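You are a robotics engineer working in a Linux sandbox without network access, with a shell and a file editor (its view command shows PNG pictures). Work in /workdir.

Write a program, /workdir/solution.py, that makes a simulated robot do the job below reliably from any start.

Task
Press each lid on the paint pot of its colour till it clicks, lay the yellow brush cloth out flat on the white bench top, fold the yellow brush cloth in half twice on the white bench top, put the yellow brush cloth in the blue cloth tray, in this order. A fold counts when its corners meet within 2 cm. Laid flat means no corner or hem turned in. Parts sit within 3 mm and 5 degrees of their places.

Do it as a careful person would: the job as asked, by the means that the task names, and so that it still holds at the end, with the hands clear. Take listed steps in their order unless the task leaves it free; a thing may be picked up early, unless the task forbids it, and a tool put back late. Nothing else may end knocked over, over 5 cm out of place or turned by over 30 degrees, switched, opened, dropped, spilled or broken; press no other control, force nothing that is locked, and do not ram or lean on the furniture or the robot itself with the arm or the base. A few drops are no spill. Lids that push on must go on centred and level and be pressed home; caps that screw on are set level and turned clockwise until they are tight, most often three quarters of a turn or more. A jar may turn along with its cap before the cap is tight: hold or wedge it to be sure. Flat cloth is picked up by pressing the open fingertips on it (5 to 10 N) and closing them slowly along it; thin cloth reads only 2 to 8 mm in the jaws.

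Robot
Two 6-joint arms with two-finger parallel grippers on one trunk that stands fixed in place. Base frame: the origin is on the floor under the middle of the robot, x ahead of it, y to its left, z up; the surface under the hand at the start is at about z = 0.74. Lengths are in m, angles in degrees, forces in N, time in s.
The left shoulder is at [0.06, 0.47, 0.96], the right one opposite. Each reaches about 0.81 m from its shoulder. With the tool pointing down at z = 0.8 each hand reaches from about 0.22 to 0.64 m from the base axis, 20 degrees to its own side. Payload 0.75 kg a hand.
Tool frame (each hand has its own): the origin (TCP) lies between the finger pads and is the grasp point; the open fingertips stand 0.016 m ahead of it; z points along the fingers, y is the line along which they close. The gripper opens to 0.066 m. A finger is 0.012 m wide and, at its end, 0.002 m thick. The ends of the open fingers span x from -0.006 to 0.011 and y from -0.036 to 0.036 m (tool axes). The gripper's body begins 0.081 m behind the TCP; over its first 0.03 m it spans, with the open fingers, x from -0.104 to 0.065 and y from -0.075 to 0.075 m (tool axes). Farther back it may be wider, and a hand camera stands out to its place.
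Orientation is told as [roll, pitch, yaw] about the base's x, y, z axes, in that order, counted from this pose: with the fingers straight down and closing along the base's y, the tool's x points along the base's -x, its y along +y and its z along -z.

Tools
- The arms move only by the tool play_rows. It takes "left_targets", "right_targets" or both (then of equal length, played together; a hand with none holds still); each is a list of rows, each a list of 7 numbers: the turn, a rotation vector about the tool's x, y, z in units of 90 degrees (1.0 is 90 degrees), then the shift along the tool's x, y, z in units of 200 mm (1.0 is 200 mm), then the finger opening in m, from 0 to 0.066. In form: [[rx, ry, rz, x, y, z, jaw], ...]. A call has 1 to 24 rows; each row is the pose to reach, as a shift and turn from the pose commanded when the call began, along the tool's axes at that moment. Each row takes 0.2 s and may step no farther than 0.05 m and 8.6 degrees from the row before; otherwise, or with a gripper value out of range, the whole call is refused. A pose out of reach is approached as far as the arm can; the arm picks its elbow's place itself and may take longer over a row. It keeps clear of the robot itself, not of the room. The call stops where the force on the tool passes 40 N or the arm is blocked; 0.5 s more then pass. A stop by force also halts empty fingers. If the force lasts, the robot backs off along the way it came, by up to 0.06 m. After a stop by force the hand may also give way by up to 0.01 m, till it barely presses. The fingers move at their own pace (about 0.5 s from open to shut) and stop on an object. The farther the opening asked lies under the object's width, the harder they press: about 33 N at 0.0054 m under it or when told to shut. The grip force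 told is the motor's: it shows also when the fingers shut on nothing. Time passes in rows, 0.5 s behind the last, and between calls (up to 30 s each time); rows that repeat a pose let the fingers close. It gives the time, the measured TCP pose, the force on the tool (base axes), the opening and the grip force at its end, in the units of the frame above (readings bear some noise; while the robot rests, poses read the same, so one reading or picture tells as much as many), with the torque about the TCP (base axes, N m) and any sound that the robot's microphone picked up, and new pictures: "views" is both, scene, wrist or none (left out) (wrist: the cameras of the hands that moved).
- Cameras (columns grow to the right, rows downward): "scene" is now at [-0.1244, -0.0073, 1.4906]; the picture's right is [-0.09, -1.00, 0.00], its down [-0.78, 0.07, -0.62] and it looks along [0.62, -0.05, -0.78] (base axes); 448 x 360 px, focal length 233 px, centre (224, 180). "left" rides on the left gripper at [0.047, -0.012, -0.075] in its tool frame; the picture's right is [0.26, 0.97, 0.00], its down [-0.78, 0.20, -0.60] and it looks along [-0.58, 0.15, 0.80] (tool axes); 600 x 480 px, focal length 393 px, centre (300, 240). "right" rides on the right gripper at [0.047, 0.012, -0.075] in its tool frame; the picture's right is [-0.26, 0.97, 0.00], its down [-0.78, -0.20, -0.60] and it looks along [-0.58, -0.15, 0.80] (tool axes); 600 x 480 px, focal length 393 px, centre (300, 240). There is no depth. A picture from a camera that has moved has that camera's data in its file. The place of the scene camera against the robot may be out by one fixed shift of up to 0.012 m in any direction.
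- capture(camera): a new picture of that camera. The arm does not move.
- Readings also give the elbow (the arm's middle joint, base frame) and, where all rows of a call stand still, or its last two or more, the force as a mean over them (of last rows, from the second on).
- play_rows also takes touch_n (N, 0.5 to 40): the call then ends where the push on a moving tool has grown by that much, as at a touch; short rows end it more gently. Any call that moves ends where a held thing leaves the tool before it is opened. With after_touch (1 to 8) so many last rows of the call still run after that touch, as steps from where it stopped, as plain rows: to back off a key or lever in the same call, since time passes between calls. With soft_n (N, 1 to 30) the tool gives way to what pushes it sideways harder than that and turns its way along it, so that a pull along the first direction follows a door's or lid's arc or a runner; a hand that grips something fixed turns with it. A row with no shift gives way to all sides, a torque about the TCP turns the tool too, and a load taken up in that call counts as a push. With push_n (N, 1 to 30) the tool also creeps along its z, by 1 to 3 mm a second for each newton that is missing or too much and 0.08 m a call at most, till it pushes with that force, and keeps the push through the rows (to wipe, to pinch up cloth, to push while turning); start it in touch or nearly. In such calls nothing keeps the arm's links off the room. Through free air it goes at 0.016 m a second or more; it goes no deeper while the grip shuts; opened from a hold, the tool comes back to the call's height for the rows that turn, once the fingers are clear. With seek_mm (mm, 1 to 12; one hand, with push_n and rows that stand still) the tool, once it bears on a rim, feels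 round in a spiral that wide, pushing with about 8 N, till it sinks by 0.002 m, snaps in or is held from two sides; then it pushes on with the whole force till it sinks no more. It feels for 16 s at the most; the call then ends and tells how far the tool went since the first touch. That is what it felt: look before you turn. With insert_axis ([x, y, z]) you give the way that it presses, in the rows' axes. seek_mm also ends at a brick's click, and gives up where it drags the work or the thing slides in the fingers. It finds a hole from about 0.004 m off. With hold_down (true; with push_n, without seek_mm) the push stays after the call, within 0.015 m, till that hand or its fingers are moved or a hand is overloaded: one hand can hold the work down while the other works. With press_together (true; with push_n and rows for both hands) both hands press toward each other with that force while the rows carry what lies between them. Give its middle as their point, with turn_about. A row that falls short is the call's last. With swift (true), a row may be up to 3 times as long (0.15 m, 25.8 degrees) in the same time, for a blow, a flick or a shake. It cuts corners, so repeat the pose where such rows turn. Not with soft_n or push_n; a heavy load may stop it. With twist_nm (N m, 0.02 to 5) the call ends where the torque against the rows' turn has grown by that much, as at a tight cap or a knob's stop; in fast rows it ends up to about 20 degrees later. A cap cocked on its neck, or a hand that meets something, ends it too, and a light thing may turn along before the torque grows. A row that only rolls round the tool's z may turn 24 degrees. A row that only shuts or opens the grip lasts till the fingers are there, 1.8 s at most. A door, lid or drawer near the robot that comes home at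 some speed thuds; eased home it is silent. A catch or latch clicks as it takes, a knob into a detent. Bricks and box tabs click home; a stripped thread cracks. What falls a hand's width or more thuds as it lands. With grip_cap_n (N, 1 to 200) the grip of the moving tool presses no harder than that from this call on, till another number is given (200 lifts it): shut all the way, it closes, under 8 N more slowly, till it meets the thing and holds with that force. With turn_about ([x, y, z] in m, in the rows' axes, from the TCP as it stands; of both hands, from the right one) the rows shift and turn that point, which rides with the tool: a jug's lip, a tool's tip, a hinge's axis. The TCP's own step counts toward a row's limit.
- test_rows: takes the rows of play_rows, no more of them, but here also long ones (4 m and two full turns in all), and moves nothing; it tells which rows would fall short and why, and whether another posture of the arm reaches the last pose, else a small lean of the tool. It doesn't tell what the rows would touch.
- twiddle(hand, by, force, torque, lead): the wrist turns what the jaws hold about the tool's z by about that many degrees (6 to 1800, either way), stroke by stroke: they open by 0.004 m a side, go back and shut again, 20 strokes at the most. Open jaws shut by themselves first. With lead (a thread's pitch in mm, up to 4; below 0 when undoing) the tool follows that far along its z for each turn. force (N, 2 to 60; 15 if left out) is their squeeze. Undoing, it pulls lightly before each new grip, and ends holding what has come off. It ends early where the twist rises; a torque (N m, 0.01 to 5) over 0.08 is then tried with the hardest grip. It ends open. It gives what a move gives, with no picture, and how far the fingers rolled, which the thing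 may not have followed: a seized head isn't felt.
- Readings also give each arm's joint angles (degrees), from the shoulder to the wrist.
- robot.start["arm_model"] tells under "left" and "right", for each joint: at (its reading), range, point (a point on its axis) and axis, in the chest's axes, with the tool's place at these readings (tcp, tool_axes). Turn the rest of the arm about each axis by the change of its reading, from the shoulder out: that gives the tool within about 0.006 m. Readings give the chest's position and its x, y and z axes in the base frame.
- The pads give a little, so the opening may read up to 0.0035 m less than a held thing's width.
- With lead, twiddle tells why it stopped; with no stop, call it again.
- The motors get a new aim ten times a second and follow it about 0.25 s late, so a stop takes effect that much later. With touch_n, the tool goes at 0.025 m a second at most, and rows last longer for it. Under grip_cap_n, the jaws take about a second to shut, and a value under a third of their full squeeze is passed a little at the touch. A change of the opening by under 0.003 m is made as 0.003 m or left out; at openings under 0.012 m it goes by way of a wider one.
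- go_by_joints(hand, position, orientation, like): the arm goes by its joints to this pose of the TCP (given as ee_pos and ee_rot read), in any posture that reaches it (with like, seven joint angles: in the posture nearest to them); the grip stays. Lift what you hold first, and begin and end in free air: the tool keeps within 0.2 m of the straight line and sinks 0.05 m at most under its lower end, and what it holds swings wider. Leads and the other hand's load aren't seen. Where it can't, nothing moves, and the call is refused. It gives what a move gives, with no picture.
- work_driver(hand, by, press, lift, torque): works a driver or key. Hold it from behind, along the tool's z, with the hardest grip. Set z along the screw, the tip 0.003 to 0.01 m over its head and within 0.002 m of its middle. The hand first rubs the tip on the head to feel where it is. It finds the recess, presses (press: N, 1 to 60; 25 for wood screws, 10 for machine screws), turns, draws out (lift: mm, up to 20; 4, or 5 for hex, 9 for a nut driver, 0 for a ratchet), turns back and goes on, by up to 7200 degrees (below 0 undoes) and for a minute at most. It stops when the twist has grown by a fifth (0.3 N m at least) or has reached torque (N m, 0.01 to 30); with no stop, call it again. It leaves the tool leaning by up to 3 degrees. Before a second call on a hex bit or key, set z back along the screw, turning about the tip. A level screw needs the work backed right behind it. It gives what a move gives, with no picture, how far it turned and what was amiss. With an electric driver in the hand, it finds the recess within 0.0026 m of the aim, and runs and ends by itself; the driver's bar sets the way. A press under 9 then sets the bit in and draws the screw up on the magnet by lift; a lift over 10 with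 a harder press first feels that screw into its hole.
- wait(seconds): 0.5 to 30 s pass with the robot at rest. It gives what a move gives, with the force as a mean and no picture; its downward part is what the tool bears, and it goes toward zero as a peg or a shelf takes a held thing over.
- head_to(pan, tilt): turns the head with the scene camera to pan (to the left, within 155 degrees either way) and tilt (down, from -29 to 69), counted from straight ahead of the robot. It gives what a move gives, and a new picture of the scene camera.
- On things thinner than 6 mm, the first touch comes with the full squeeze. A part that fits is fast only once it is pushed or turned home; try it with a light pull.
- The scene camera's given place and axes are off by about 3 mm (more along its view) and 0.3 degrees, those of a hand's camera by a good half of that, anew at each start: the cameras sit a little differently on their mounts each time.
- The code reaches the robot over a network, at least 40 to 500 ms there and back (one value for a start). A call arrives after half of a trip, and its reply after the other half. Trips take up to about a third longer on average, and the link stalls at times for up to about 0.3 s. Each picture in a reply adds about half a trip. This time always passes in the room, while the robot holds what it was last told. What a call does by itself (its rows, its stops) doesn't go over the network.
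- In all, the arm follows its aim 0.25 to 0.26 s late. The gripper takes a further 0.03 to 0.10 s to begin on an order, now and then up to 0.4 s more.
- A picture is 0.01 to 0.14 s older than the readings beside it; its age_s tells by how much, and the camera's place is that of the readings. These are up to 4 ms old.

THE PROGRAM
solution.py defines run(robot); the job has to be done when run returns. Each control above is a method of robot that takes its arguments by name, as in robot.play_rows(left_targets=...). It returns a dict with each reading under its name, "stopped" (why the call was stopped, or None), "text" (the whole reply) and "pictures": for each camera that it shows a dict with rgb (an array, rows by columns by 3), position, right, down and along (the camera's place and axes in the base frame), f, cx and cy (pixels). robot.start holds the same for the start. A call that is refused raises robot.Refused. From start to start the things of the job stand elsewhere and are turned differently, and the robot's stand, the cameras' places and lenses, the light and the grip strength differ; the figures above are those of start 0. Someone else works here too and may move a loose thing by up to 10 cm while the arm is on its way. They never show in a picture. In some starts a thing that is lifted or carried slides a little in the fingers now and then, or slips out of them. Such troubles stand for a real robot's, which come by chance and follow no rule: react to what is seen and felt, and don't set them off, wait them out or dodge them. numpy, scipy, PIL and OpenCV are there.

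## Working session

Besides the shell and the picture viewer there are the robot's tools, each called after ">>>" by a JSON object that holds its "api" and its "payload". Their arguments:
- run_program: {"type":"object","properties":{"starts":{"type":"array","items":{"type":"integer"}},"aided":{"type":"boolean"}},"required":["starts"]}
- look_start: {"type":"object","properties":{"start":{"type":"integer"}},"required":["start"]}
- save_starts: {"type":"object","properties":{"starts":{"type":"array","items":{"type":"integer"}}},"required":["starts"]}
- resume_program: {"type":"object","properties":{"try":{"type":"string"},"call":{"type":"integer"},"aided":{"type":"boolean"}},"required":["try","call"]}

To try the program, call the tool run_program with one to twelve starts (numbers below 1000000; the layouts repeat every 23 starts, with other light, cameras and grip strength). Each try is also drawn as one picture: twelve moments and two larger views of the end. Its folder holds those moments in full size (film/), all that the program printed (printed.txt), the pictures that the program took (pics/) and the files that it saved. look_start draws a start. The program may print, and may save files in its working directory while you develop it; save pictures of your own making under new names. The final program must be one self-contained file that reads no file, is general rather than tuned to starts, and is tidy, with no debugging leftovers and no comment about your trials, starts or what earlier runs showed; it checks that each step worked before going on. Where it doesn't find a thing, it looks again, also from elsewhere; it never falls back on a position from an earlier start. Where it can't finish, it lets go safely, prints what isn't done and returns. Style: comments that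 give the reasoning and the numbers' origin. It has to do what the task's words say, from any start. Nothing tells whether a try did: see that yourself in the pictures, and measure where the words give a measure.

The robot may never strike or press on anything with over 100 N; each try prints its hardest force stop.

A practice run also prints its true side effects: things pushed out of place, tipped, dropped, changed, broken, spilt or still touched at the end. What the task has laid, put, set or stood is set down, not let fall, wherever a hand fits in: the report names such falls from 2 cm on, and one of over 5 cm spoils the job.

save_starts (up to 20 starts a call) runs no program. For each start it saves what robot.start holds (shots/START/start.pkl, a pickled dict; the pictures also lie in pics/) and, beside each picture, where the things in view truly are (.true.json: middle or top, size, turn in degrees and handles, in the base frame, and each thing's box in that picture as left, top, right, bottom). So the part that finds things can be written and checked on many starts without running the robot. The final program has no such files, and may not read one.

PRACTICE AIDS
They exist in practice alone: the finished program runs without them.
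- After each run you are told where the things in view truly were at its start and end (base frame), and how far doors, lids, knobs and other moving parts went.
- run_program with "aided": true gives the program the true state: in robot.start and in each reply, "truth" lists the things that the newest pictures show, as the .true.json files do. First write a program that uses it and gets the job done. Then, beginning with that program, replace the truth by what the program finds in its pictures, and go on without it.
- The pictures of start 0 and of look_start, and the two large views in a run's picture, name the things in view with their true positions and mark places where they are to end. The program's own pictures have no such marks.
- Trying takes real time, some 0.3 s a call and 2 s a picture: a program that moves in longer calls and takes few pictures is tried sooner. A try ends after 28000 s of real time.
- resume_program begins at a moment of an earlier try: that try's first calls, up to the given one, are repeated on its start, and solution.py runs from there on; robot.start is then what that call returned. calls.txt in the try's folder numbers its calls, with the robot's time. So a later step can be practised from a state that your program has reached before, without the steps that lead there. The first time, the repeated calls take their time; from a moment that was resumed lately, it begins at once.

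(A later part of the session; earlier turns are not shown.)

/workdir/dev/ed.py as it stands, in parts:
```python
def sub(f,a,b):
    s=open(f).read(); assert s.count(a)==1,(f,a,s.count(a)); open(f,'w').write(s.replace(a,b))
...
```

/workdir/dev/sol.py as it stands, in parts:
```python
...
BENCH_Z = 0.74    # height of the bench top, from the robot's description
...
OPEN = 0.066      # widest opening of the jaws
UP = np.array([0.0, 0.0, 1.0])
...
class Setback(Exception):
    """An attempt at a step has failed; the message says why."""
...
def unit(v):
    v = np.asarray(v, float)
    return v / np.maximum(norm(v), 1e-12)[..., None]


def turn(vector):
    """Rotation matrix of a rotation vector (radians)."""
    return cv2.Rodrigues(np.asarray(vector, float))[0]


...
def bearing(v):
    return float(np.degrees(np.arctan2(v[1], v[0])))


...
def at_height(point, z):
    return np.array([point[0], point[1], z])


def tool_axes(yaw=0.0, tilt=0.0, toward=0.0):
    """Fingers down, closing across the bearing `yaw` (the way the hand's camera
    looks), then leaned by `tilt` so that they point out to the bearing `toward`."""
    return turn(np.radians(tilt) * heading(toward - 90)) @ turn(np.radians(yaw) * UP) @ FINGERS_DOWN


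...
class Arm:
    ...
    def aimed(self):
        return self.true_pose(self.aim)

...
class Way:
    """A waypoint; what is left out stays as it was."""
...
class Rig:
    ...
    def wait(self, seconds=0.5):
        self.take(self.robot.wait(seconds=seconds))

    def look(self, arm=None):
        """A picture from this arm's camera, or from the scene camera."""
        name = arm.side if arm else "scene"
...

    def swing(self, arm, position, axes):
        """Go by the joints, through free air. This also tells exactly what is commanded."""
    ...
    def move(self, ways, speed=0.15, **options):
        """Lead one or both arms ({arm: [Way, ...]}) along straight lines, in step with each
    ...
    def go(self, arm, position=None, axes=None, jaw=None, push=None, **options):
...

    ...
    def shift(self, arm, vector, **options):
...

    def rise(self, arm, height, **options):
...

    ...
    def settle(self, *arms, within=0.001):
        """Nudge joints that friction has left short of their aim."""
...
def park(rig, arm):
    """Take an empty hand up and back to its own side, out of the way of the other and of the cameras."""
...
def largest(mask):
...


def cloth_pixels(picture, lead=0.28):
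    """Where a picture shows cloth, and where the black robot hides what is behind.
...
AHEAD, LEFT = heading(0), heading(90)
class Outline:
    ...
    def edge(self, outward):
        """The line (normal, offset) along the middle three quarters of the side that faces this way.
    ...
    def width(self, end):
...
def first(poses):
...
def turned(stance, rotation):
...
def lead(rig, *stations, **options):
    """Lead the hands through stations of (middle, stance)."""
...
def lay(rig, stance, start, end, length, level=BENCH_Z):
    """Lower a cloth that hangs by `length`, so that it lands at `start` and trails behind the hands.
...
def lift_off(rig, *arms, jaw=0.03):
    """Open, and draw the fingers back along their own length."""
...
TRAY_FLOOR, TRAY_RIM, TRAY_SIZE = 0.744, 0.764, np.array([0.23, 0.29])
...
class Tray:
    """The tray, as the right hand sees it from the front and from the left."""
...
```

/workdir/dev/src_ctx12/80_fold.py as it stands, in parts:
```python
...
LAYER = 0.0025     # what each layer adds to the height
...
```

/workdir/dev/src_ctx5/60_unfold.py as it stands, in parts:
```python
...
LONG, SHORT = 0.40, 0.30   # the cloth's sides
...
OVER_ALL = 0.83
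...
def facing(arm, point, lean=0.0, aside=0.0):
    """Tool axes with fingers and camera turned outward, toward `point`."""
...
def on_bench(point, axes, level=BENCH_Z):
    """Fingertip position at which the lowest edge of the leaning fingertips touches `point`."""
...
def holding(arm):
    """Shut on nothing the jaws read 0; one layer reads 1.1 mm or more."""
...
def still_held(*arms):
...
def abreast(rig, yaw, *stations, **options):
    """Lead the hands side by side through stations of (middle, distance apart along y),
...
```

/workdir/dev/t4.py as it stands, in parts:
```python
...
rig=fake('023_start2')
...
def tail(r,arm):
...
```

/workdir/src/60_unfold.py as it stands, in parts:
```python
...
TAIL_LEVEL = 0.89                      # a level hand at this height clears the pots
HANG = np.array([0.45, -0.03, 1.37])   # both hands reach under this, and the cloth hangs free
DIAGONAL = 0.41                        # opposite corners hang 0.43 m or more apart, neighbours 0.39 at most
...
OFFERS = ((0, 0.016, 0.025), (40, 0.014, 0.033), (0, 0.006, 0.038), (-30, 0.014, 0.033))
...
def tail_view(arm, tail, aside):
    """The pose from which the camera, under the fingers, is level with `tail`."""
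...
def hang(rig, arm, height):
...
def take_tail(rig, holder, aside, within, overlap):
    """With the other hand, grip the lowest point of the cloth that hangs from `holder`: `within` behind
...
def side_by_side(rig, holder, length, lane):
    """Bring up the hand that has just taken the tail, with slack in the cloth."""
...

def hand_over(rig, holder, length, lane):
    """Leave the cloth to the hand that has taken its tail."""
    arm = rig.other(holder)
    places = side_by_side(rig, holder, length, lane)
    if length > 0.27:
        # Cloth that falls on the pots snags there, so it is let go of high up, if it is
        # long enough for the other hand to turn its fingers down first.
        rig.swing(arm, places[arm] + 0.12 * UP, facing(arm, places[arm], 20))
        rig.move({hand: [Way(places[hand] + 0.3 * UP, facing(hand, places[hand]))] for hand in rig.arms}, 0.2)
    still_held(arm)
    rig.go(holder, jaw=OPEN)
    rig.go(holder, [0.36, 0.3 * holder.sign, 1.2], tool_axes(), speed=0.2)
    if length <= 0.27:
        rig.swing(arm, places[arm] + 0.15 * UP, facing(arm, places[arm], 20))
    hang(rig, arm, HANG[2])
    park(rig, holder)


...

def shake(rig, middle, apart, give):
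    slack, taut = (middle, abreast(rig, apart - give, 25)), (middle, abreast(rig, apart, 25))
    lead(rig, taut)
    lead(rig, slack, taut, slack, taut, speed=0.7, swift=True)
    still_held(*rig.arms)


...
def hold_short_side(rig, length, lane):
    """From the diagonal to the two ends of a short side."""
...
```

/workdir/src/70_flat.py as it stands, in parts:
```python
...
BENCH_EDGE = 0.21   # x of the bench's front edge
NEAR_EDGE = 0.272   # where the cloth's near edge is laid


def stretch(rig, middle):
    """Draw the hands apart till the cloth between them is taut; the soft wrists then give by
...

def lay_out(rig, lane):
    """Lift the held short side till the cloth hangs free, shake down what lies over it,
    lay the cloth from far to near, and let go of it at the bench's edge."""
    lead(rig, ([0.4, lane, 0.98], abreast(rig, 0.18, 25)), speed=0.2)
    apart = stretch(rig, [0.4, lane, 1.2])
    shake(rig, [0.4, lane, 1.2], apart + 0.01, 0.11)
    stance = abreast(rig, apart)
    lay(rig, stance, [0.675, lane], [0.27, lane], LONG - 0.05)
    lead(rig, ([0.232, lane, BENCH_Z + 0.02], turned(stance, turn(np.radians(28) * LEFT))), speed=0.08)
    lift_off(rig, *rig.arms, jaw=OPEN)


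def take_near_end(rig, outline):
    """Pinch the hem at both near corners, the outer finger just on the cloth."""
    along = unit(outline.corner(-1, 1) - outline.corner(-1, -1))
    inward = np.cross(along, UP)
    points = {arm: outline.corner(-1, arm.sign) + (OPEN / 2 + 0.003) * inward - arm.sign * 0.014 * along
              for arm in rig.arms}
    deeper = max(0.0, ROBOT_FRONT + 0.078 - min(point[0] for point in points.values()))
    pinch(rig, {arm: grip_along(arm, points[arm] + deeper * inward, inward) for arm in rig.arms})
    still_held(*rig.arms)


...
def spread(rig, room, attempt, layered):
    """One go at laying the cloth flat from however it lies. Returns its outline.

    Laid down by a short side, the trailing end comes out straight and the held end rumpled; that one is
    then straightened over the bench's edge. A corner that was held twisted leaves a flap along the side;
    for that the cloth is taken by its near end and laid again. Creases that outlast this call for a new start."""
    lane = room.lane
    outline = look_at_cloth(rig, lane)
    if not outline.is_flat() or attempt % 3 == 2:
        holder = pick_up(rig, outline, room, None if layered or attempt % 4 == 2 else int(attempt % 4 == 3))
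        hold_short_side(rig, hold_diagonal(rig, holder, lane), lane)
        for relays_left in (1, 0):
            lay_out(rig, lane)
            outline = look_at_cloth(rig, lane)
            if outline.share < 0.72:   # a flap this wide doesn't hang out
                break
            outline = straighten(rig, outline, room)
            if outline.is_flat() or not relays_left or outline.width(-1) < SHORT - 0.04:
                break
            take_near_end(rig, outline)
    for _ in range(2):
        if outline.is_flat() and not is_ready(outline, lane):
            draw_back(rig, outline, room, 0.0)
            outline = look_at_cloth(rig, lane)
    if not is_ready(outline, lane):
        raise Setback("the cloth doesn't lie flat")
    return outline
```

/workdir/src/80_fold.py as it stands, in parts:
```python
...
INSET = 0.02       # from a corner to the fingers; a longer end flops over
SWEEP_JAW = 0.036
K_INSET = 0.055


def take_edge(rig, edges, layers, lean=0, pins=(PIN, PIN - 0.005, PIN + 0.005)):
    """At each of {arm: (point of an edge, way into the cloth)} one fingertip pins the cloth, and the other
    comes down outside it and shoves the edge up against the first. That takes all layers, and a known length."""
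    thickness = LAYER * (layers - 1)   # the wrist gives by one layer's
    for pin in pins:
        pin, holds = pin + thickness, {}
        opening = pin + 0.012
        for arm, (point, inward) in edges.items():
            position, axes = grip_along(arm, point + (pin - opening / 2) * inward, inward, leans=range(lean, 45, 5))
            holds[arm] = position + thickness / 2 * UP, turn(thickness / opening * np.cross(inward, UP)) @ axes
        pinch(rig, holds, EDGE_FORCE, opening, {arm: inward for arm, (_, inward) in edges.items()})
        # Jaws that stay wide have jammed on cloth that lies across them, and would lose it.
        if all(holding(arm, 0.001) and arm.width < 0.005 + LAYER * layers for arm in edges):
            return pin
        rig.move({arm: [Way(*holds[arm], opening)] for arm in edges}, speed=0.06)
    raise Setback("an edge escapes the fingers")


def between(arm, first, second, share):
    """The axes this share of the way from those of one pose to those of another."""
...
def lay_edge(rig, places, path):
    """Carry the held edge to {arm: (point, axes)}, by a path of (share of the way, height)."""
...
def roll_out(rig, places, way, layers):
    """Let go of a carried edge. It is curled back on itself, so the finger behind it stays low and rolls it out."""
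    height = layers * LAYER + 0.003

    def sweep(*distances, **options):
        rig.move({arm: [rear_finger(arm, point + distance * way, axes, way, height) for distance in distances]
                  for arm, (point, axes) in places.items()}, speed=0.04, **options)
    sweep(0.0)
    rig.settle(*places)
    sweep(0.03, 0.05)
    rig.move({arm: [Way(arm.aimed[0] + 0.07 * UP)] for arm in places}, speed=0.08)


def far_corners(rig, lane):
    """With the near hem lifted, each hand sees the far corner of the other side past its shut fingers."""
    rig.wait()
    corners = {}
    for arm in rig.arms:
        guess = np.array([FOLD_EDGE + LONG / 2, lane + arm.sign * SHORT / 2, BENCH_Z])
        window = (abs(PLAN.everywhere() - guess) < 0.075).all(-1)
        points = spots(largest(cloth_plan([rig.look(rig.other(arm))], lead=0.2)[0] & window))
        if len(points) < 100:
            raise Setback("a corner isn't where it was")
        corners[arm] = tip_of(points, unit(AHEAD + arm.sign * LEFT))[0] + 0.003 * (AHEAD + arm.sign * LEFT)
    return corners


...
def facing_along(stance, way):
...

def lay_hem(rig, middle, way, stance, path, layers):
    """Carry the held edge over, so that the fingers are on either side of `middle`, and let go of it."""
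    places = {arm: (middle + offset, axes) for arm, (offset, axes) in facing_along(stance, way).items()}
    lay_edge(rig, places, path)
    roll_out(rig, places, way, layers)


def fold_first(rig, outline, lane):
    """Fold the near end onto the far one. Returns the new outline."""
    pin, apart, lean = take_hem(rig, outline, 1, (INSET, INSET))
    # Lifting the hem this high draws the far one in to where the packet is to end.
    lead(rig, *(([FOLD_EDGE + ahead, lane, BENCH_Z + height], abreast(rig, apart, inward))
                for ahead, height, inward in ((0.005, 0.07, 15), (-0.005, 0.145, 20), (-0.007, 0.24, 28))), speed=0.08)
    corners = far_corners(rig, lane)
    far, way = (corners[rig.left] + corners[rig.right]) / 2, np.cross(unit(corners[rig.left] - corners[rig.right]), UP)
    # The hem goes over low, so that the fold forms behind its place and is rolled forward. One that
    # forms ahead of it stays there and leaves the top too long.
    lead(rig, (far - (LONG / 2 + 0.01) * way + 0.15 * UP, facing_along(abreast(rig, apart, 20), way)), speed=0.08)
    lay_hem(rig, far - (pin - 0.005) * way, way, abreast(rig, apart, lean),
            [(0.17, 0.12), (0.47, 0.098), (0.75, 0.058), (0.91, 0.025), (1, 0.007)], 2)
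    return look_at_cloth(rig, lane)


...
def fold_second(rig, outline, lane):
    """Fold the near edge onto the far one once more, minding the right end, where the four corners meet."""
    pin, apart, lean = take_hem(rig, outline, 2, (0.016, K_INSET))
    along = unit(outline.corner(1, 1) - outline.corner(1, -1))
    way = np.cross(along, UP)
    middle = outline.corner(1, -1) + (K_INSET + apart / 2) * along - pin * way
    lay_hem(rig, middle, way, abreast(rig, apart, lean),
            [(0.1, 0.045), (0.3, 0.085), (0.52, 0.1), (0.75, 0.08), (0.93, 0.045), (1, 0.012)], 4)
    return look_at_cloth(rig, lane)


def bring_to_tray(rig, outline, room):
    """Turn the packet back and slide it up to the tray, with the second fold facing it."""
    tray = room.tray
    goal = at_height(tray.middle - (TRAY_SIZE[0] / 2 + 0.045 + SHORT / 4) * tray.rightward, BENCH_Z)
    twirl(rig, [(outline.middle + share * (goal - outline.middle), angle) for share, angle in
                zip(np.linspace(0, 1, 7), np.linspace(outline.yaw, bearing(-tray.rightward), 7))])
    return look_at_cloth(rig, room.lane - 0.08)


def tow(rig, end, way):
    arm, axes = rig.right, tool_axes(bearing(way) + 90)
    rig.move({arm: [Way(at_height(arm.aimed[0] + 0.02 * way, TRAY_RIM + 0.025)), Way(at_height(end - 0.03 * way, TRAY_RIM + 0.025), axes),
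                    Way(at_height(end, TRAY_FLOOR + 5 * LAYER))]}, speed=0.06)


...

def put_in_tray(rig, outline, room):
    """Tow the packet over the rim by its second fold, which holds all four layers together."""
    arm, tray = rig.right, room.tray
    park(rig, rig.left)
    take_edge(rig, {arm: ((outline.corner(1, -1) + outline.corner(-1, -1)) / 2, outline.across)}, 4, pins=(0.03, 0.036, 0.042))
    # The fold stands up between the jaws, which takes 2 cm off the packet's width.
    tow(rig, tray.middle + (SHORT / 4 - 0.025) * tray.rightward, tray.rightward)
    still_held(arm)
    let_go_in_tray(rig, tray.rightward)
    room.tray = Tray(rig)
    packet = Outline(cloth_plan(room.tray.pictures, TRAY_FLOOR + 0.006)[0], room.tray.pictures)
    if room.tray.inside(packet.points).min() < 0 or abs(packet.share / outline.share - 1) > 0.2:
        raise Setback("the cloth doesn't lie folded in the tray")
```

View /workdir/dev/a.png

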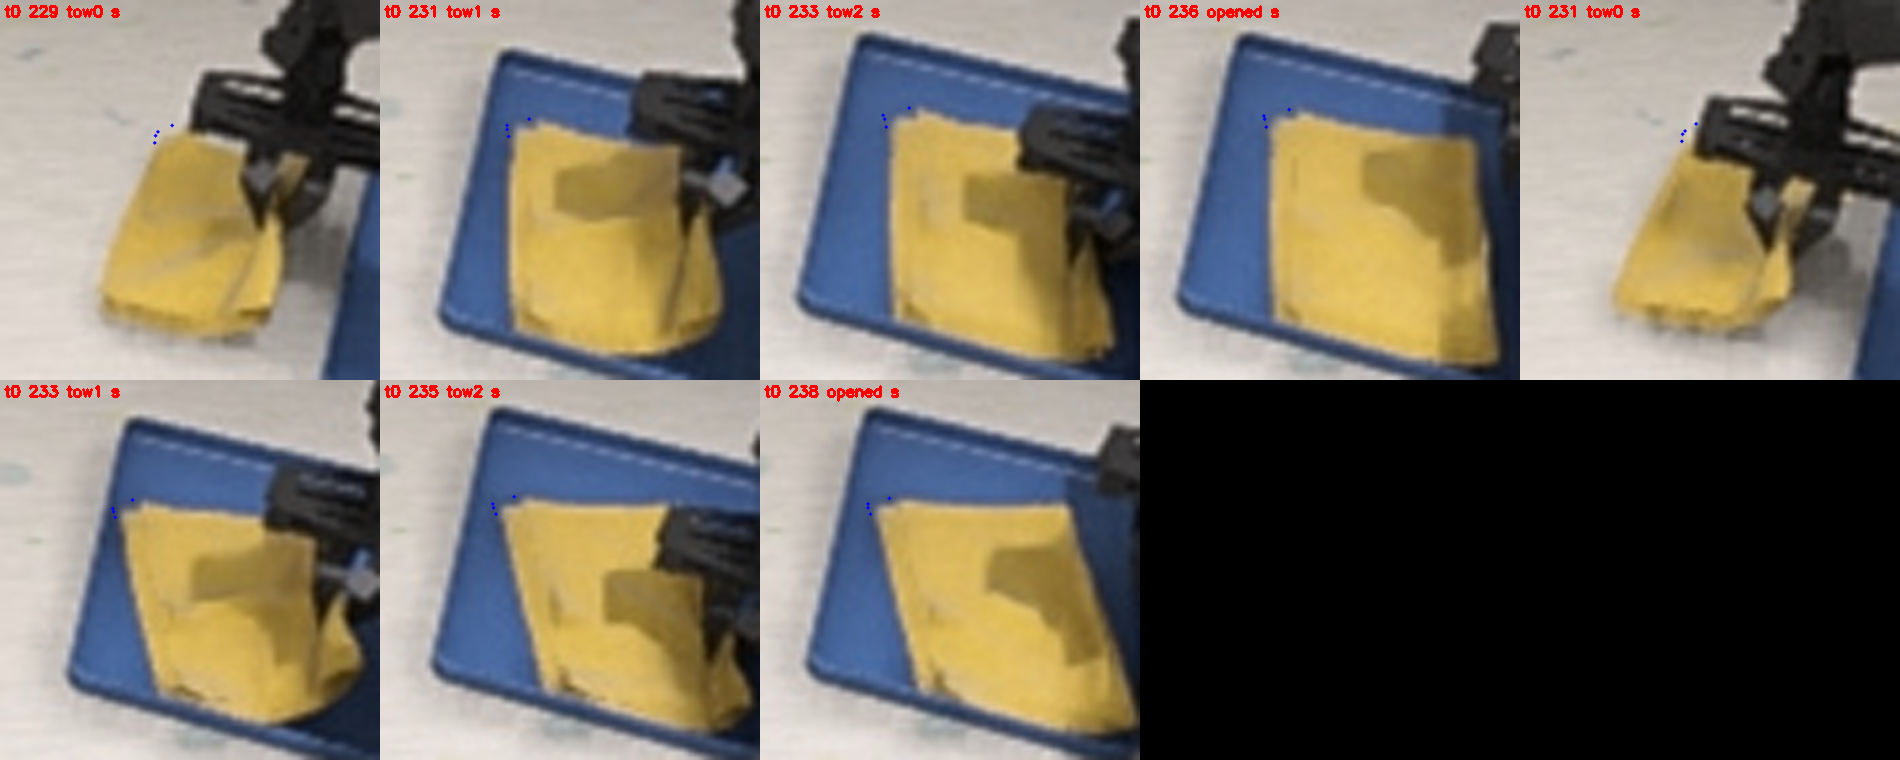

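```bash
cd /workdir && cp -r src dev/src_ctx14 && cat > /tmp/e1.py <<'EOF'
import sys; sys.path.insert(0,'dev')
from ed import sub,between
f='src/60_unfold.py'
between(f,'def hand_over(','def shake(','''def leave_to(rig, arm):
    """Let go with the other hand, and hang the cloth up."""
    other = rig.other(arm)
    still_held(arm)
    rig.go(other, jaw=OPEN)
    rig.go(other, [0.36, 0.3 * other.sign, 1.2], tool_axes(), speed=0.2)
    if arm.aimed[1][2, 2] > -0.5:
        rig.swing(arm, arm.aimed[0] + 0.15 * UP, facing(arm, arm.aimed[0], 20))
    hang(rig, arm, HANG[2])
    park(rig, other)


def hand_over(rig, holder, length, lane):
    """Leave the cloth to the hand that has taken its tail."""
    arm = rig.other(holder)
    places = side_by_side(rig, holder, length, lane)
    if length > 0.27:
        # Cloth that falls on the pots snags there, so it is let go of high up, if it is
        # long enough for the other hand to turn its fingers down first.
        rig.swing(arm, places[arm] + 0.12 * UP, facing(arm, places[arm], 20))
        rig.move({hand: [Way(places[hand] + 0.3 * UP, facing(hand, places[hand]))] for hand in rig.arms}, 0.2)
    leave_to(rig, arm)


def jolt(rig, arm):
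    """Shake loose the layers that cling to each other."""
    top = arm.aimed[0]
    rig.move({arm: [Way(top + offset) for offset in (-0.14 * UP, 0 * UP) * 3]}, speed=0.7, swift=True)
    still_held(arm)


def hold_diagonal(rig, holder, lane):
    """From a hold anywhere on the cloth to two opposite corners: the lowest point of a hanging
    cloth is a corner, and the lowest under a corner is the opposite one. Returns their distance."""
    rig.rise(holder, 1.0)
    hang(rig, holder, HANG[2])
    # The first hold may be on an edge, from which the cloth hangs almost as long as from a corner.
    for enough in [DIAGONAL + 0.03] + [DIAGONAL] * 5:
        arm = rig.other(holder)
        jolt(rig, holder)
        view = tail_view(arm, at_height(HANG, TAIL_LEVEL + 0.025), 0)
        rig.swing(arm, *view)   # the wrist has to bend the other way, which it can only by its joints
        rig.wait()
        for aside, within, overlap in OFFERS:
            length = take_tail(rig, holder, aside, within, overlap)
            if holding(arm, 0.0006):
                break
            rig.move({arm: [Way(jaw=OPEN), Way(*tail_view(arm, arm.aimed[0] + 0.04 * UP, aside)), Way(*view)]})
            rig.shift(holder, 0.05 * UP)
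        else:
            raise Setback("the hanging corner escapes the fingers")
        if length > enough:
            places = side_by_side(rig, holder, length, lane)
            rig.swing(arm, places[arm] + 0.12 * UP, facing(arm, places[arm], 20))
            still_held(*rig.arms)
            return length
        hand_over(rig, holder, length, lane)
        holder = arm
    raise Setback("no two opposite corners were found")


''')
f='src/70_flat.py'
between(f,'def lay_out(','def take_near_end(','''def hold_up(rig, lane):
    """Lift the held side till the cloth hangs free, and shake down what lies over it. Returns the hands' distance."""
    lead(rig, ([HELD_UP, lane, 0.98], abreast(rig, 0.18, 25)), speed=0.2)
    apart = stretch(rig, [HELD_UP, lane, 1.2])
    shake(rig, [HELD_UP, lane, 1.2], apart + 0.01, 0.11)
    return apart


def hanging_width(rig, lane):
    """The least width of the cloth that is held up, between 0.1 and 0.33 m under the hands."""
    rig.wait(1)
    picture = rig.look()
    ys, zs = np.meshgrid(lane + np.arange(-0.25, 0.25, 0.002), np.arange(0.87, 1.1, 0.01))
    pixels = picture.pixels(np.dstack([np.full_like(ys, HELD_UP), ys, zs])).astype(np.float32)
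    cloth = cv2.remap(largest(cloth_pixels(picture)[0]).astype(np.float32), pixels, None, cv2.INTER_LINEAR)
    return cloth.sum(1).min() * 0.002


def hold_open(rig, holder, lane):
    """From any hold to the whole sheet hanging by a short side. Returns the hands' distance.
    A corner that is held twisted wraps 4 cm or more of its side round, and a wrong hold leaves
    the sheet short or pointed. Then the search begins anew from the right hand's corner."""
    for _ in range(4):
        hold_short_side(rig, hold_diagonal(rig, holder, lane), lane)
        apart = hold_up(rig, lane)
        if hanging_width(rig, lane) > SHORT - 0.035:
            return apart
        lead(rig, ([HANG[0], lane, 1.32], abreast(rig, 0.2, 25)), speed=0.2)
        holder = rig.right
        leave_to(rig, holder)
    raise Setback("the cloth doesn't hang open")


def lay_out(rig, apart, lane):
    """Lay the hanging cloth from far to near, and let go of it at the bench's edge."""
    stance = abreast(rig, apart)
    lay(rig, stance, [0.675, lane], [0.27, lane], LONG - 0.05)
    lead(rig, ([0.232, lane, BENCH_Z + 0.02], turned(stance, turn(np.radians(28) * LEFT))), speed=0.08)
    lift_off(rig, *rig.arms, jaw=OPEN)


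''')
sub(f,"NEAR_EDGE = 0.272   # where the cloth's near edge is laid\n","NEAR_EDGE = 0.272   # where the cloth's near edge is laid\nHELD_UP = 0.4       # x at which it is held up\n")
sub(f,"""        hold_short_side(rig, hold_diagonal(rig, holder, lane), lane)
        for relays_left in (1, 0):
            lay_out(rig, lane)
""","""        apart = hold_open(rig, holder, lane)
        for relays_left in (1, 0):
            lay_out(rig, apart, lane)
""")
sub(f,"            take_near_end(rig, outline)\n","            take_near_end(rig, outline)\n            apart = hold_up(rig, lane)\n")
f='src/80_fold.py'
sub(f,"K_INSET = 0.055\n","K_INSET = 0.02\nSTAGGER = 0.006\nCLAMP = 0.135\nTOW_SLEW = 8\n")
sub(f,"""        # Jaws that stay wide have jammed on cloth that lies across them, and would lose it.
        if all(holding(arm, 0.001) and arm.width < 0.005 + LAYER * layers for arm in edges):
""","""        # Jaws that stay wide on a single layer have jammed on cloth that lies across them, and would lose it.
        if all(holding(arm, 0.001) and arm.width < (0.007 if layers == 1 else 0.0135) for arm in edges):
""")
sub(f,'''def far_corners(''','''def iron(rig, places, way, layers):
    """The cloth keeps a crease, and a corner that was pinched stands up. So at each of {arm: (corner, axes)}
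    the shut fingertips stroke along the side hem onto the corner, and press it flat."""
    ways = {}
    for arm, (corner, axes) in places.items():
        path = [Way(on_bench(corner - back * way, axes) + (layers * LAYER + height) * UP, axes, 0.004)
                for back, height in ((0.042, 0.04), (0.042, 0.008), (0.025, 0.003), (0.011, 0.001), (0.011, -0.002))]
        ways[arm] = path + [Way(push=-5 * UP), Way(push=0 * UP), Way(path[-1].position + 0.05 * UP)]
    rig.move({arm: path[:1] for arm, path in ways.items()}, speed=0.1)
    rig.settle(*places)
    rig.move({arm: path[1:] for arm, path in ways.items()}, speed=0.04)


def far_corners(''')
sub(f,"    rig.move({arm: [Way(arm.aimed[0] + 0.07 * UP)] for arm in places}, speed=0.08)\n","    rig.move({arm: [Way(arm.aimed[0] + 0.04 * UP)] for arm in places}, speed=0.08)\n")
between(f,'def lay_hem(','def fold_first(','''def lay_hem(rig, middle, way, stance, path, layers, pin, insets):
    """Carry the held edge over, so that the fingers are on either side of `middle`, let go of it,
    and iron the corners that lie {arm: inset} beside the fingers."""
    places = {arm: (middle + offset, axes) for arm, (offset, axes) in facing_along(stance, way).items()}
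    lay_edge(rig, places, path)
    roll_out(rig, places, way, layers)
    iron(rig, {arm: (places[arm][0] + pin * way + arm.sign * (inset - 0.004) * np.cross(UP, way), places[arm][1])
               for arm, inset in insets.items()}, way, layers)


''')
sub(f,"""    lay_hem(rig, far - (pin - 0.005) * way, way, abreast(rig, apart, lean),
            [(0.17, 0.12), (0.47, 0.098), (0.75, 0.058), (0.91, 0.025), (1, 0.007)], 2)
""","""    lay_hem(rig, far - (pin - 0.003) * way + STAGGER * np.cross(UP, way), way, abreast(rig, apart, lean),
            [(0.17, 0.12), (0.47, 0.098), (0.75, 0.058), (0.91, 0.025), (1, 0.007)], 2, pin, dict.fromkeys(rig.arms, INSET))
""")
sub(f,"(0.016, K_INSET))","(0.022, K_INSET))")
sub(f,"(K_INSET + apart / 2) * along - pin * way","(K_INSET + apart / 2 + 0.005) * along - (pin + 0.005) * way")
sub(f,"(1, 0.012)], 4)","(1, 0.012)], 4, pin, {rig.right: K_INSET})")
sub(f,"np.linspace(outline.yaw, bearing(-tray.rightward), 7)","np.linspace(outline.yaw, bearing(-tray.rightward) - TOW_SLEW, 7)")
between(f,'def tow(','    room.tray = Tray(rig)','''def put_in_tray(rig, outline, room):
    """Tow the packet over the rim by its second fold, which holds all four layers together."""
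    arm, tray, way = rig.right, room.tray, room.tray.rightward
    park(rig, rig.left)
    point = outline.corner(1, -1) + CLAMP * unit(outline.corner(-1, -1) - outline.corner(1, -1))
    take_edge(rig, {arm: (point, outline.across)}, 4, pins=(0.032, 0.038, 0.044))
    # The fold stands up between the jaws, which takes 2 cm off the packet's width.
    end = tray.middle + (SHORT / 4 - 0.008) * way + (LONG / 4 - CLAMP + 0.01) * np.cross(UP, way)
    rig.move({arm: [Way(at_height(arm.aimed[0] + 0.02 * way, TRAY_RIM + 0.025)),
                    Way(at_height(end - 0.03 * way, TRAY_RIM + 0.025), tool_axes(bearing(way) + 90 - TOW_SLEW)),
                    Way(at_height(end, TRAY_FLOOR + 5 * LAYER))]}, speed=0.06)
    still_held(arm)
    rig.go(arm, arm.aimed[0] + 0.017 * way, jaw=0.034, speed=0.04)   # opens toward the fold, and lets that lie down
    rig.rise(arm, OVER_ALL)
''')
EOF
python3 /tmp/e1.py && cat dev/t4.py dev/fake.py | head -120
```

```text
from fake import *
from lay2 import things,rect as trect
import sol,sys,traceback
rig=fake('023_start2')
rig.settle=lambda *a,**k:0
def swing_to(arm,q,h):
    rig.keep_apart({arm:np.linspace(arm.aim,q,20)}); arm.aim=arm.q=q
rig.swing_to=swing_to
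worst=[99,9,9]
def play(rows,**k):
    for a,r in rows.items():
        a.command,a.jaw,a.aim,a.push=r[-1]; a.q=a.aim; a.width=.002 if a.jaw==0 else a.jaw
        p=[np.degrees(x[2][4]) for x in r]; worst[0]=min(worst[0],min(np.abs(p)))
        for x in r:
            p,ax=a.true_pose(x[2]); b=p+BODY@ax.T; worst[2]=min(worst[2],(balls(p,ax)[2:,2]-BALLS[2:,3]).min())
            if not np.all((b[:,0]>ROBOT_FRONT)|(b[:,2]>ROBOT_FRONT_TOP)): print('BODY',a.side,p.round(3)); break
    worst[1]=min(worst[1],gap(rig.left.aimed,rig.right.aimed))
rig.play=play
def filled(corners):
    return cv2.fillPoly(np.zeros(PLAN.shape,np.uint8),[np.round(PLAN.cells(corners)).astype(np.int32)],1)>0
def corners(x0,x1,y,w,yaw=0):
    c=np.array([(x0+x1)/2,y,0]); return np.array([c+i*heading(yaw)*(x1-x0)/2+j*heading(yaw+90)*w/2 for i,j in((1,1),(1,-1),(-1,-1),(-1,1))])
def rect(*a): return Outline(filled(corners(*a)))
def home():
    for a in rig.arms: a.aim=a.q=a.joints_for(np.array([.38,y+a.sign*.3,1.04]),side_on(a,-10)); a.jaw=OPEN
res=[]
def T(name,f):
    home(); worst[:]=99,9,9
    try:
        f()
        if worst[0]<12 or worst[1]<.008 or worst[2]<.783: res.append('%s p%.0f g%.3f b%.3f'%(name,*worst))
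    except Setback as e: res.append('%s FAIL %s %s'%(name,str(e)[:22],' '.join('%s:%d'%(x.name,x.lineno) for x in traceback.extract_tb(e.__traceback__)[2:4])))
def shut(*arms):
    for a in arms or rig.arms: a.jaw=0;a.width=.002
S={}
class Pic: pass
rig.look=lambda a=None:(S.setdefault('looks',[]).append(a),Pic())[1]
sol.box_in=lambda *a:S['tray']
sol.cloth_plan=lambda *a,**k:(S['mask'],None)
def lac(r,l):
    rig.move({arm:[Way(at_height(arm.aimed[0],max(arm.aimed[0][2],.9)),jaw=OPEN)] for arm in rig.arms})
    for arm in sorted(rig.arms,key=lambda arm:-arm.sign*(arm.aimed[0][1]-l)): rig.swing(arm,[.38,l+arm.sign*.3,1.04],side_on(arm,-10))
    return S['next']
sol.look_at_cloth=lac
def tail(r,arm):
    h=r.other(arm); t=h.position-S['L'][0]*UP; return ((arm.position,unit(t-arm.position)),True) if abs(t[2]-.915)<.16 else (None,False)
sol.sight_tail=tail
_tt=sol.take_tail
def tt(*a):
    r=_tt(*a); S['L'].pop(0); return r
sol.take_tail=tt
_ca=sol.far_corners; VIEWS=[]
def ca(r,lane):
    c=_ca(r,lane)
    for a in r.arms:
        p,ax=a.aimed; cam=p+ax@[.047,-.012*a.sign,-.091]; C=ax@np.array([[.26*a.sign,.97,0],[-.78,.2*a.sign,-.6],[-.58,.15*a.sign,.8]]).T
        def px(P): l=(P-cam)@C; return (l[...,:2]/l[...,2:].clip(.001)*393+[300,240]).clip(-3000,3000).astype(np.int32)
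        VIEWS.append([px(c[r.other(a)]+d).tolist() for d in ([0,0,0],[.03,0,0],[0,.03,0],[0,-.03,0])])
    return c
sol.far_corners=ca
for s in map(int,sys.argv[1:]):
    res.clear(); Tt=things(s); t=dict(Tt['cloth tray']); t['size']=[.23,.29]; S['tray']=trect(t); st=Tt['paint pot strip']
    pots={c:Round(POT,np.array(st['centre'])+[0,0,.017]+k*.0595*heading(st['yaw'])) for c,k in zip(COLOURS,(-1.5,-.5,.5,1.5))}
    room=Room(pots,trect(Tt['paint pot board'])[:,1].min()); y=-.05
    def clear():
        sol.measure_lid=lambda r,a,c,g:(look_aslant(r,a,g.top,a.outward(g.top)+np.array([10,40,70,100])),look_aslant(r,a,g.top,a.outward(g.top)-np.array([60,40,90,20])),g)[2]
        def fr(g,*a): g.score=1; return g
        sol.fit_round=fr; sol.centre_round=fr; sol.holds_lid=lambda a:True
        _p=Tray.push
        def push(t,r,d): _p(t,r,d); S['tray']=S['tray']+d*t.rightward; res.append('push %.3f'%d)
        Tray.push=push; room.clear(rig); Tray.push=_p
        if len(room.tray.pictures)!=2: res.append('tray pics %d'%len(room.tray.pictures))
    T('clear',clear); y=room.lane
    for yaw in(-5,0,5):
        S['next']=rect(.27,.48,y,.298); S['mask']=filled(corners(.2,.49,y,.295,yaw))
        T('f1 %d'%yaw,lambda:fold_first(rig,rect(.272,.687,y,.295,yaw),y))
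        c=min(room.left-.004,.095)-.112
        for dx in(-.015,0.02):
            T('turn %d %.2f'%(yaw,dx),lambda:turn_half_fold(rig,rect(.268+dx,.48+dx,y+.01,.298,yaw),room))
        for dx,dy in((-.006,0),(.012,-.015)):
            for sol.K_INSET in(.045,.065): T('f2 %d %.2f %.3f'%(yaw,dx,sol.K_INSET),lambda:fold_second(rig,rect(.272+dx,.567+dx,c+dy,.208,yaw+3),y))
        T('bring %d'%yaw,lambda:bring_to_tray(rig,rect(.415,.57,c,.21,yaw+6),room))
        m=room.tray.middle; ty=bearing(room.tray.rightward)+90; S['mask']=filled(corners(m[0]-.105,m[0]+.105,m[1],.158,ty)); m=m-.235*room.tray.rightward
        T('tray %d'%yaw,lambda:put_in_tray(rig,rect(m[0]-.105,m[0]+.105,m[1],.158,ty+yaw),room))
        if s: continue
        T('lay',lambda:(take_near_end(rig,rect(.272,.687,y,.295,yaw)),lay_out(rig,y)))
        T('edge',lambda:straighten(rig,rect(.22,.61,y,.295,yaw),room))
    for a in rig.arms*(s==0):
      for L in([.3,.46],[.25,.46]):
        S['L']=list(L); T('diag'+a.side[0],lambda:(park(rig,rig.other(a)),rig.go(a,[.4,-.05,.8],facing(a,[.4,-.05])),shut(a),hold_diagonal(rig,a,y)))
    for a in rig.arms: T('down1',lambda:(shut(a),put_down(rig,y)))
    T('down2',lambda:(shut(),put_down(rig,y))); T('restore',lambda:room.restore(rig))
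    print(s,'lane %.3f left %.3f'%(y,room.left),'strip',room.strip_shift.round(3),*res,sep=' | ')

from util import *
def fake(run='020_start2',quiet=False):
    d=load(run)
    class F:
        Refused=Exception
        start=d['start']
    rig=Rig(F())
    for a in rig.arms: a.error=d['A'][a.side].error
    def play(rows,**k):
        for a,r in rows.items():
            a.command,a.jaw,a.aim,a.push=r[-1]; a.q=a.aim; a.width=.002
            print(a.side,len(r),'minpitch %.0f'%min(np.degrees(x[2][4]) for x in r),a.position.round(3),'lean %.0f'%np.degrees(norm(lean_and_yaw(a.axes)[0])),end=' | ')
        print('gap %.3f'%gap(rig.left.aimed,rig.right.aimed))
    rig.play=play; rig.wait=lambda *a:0
    return rig
```

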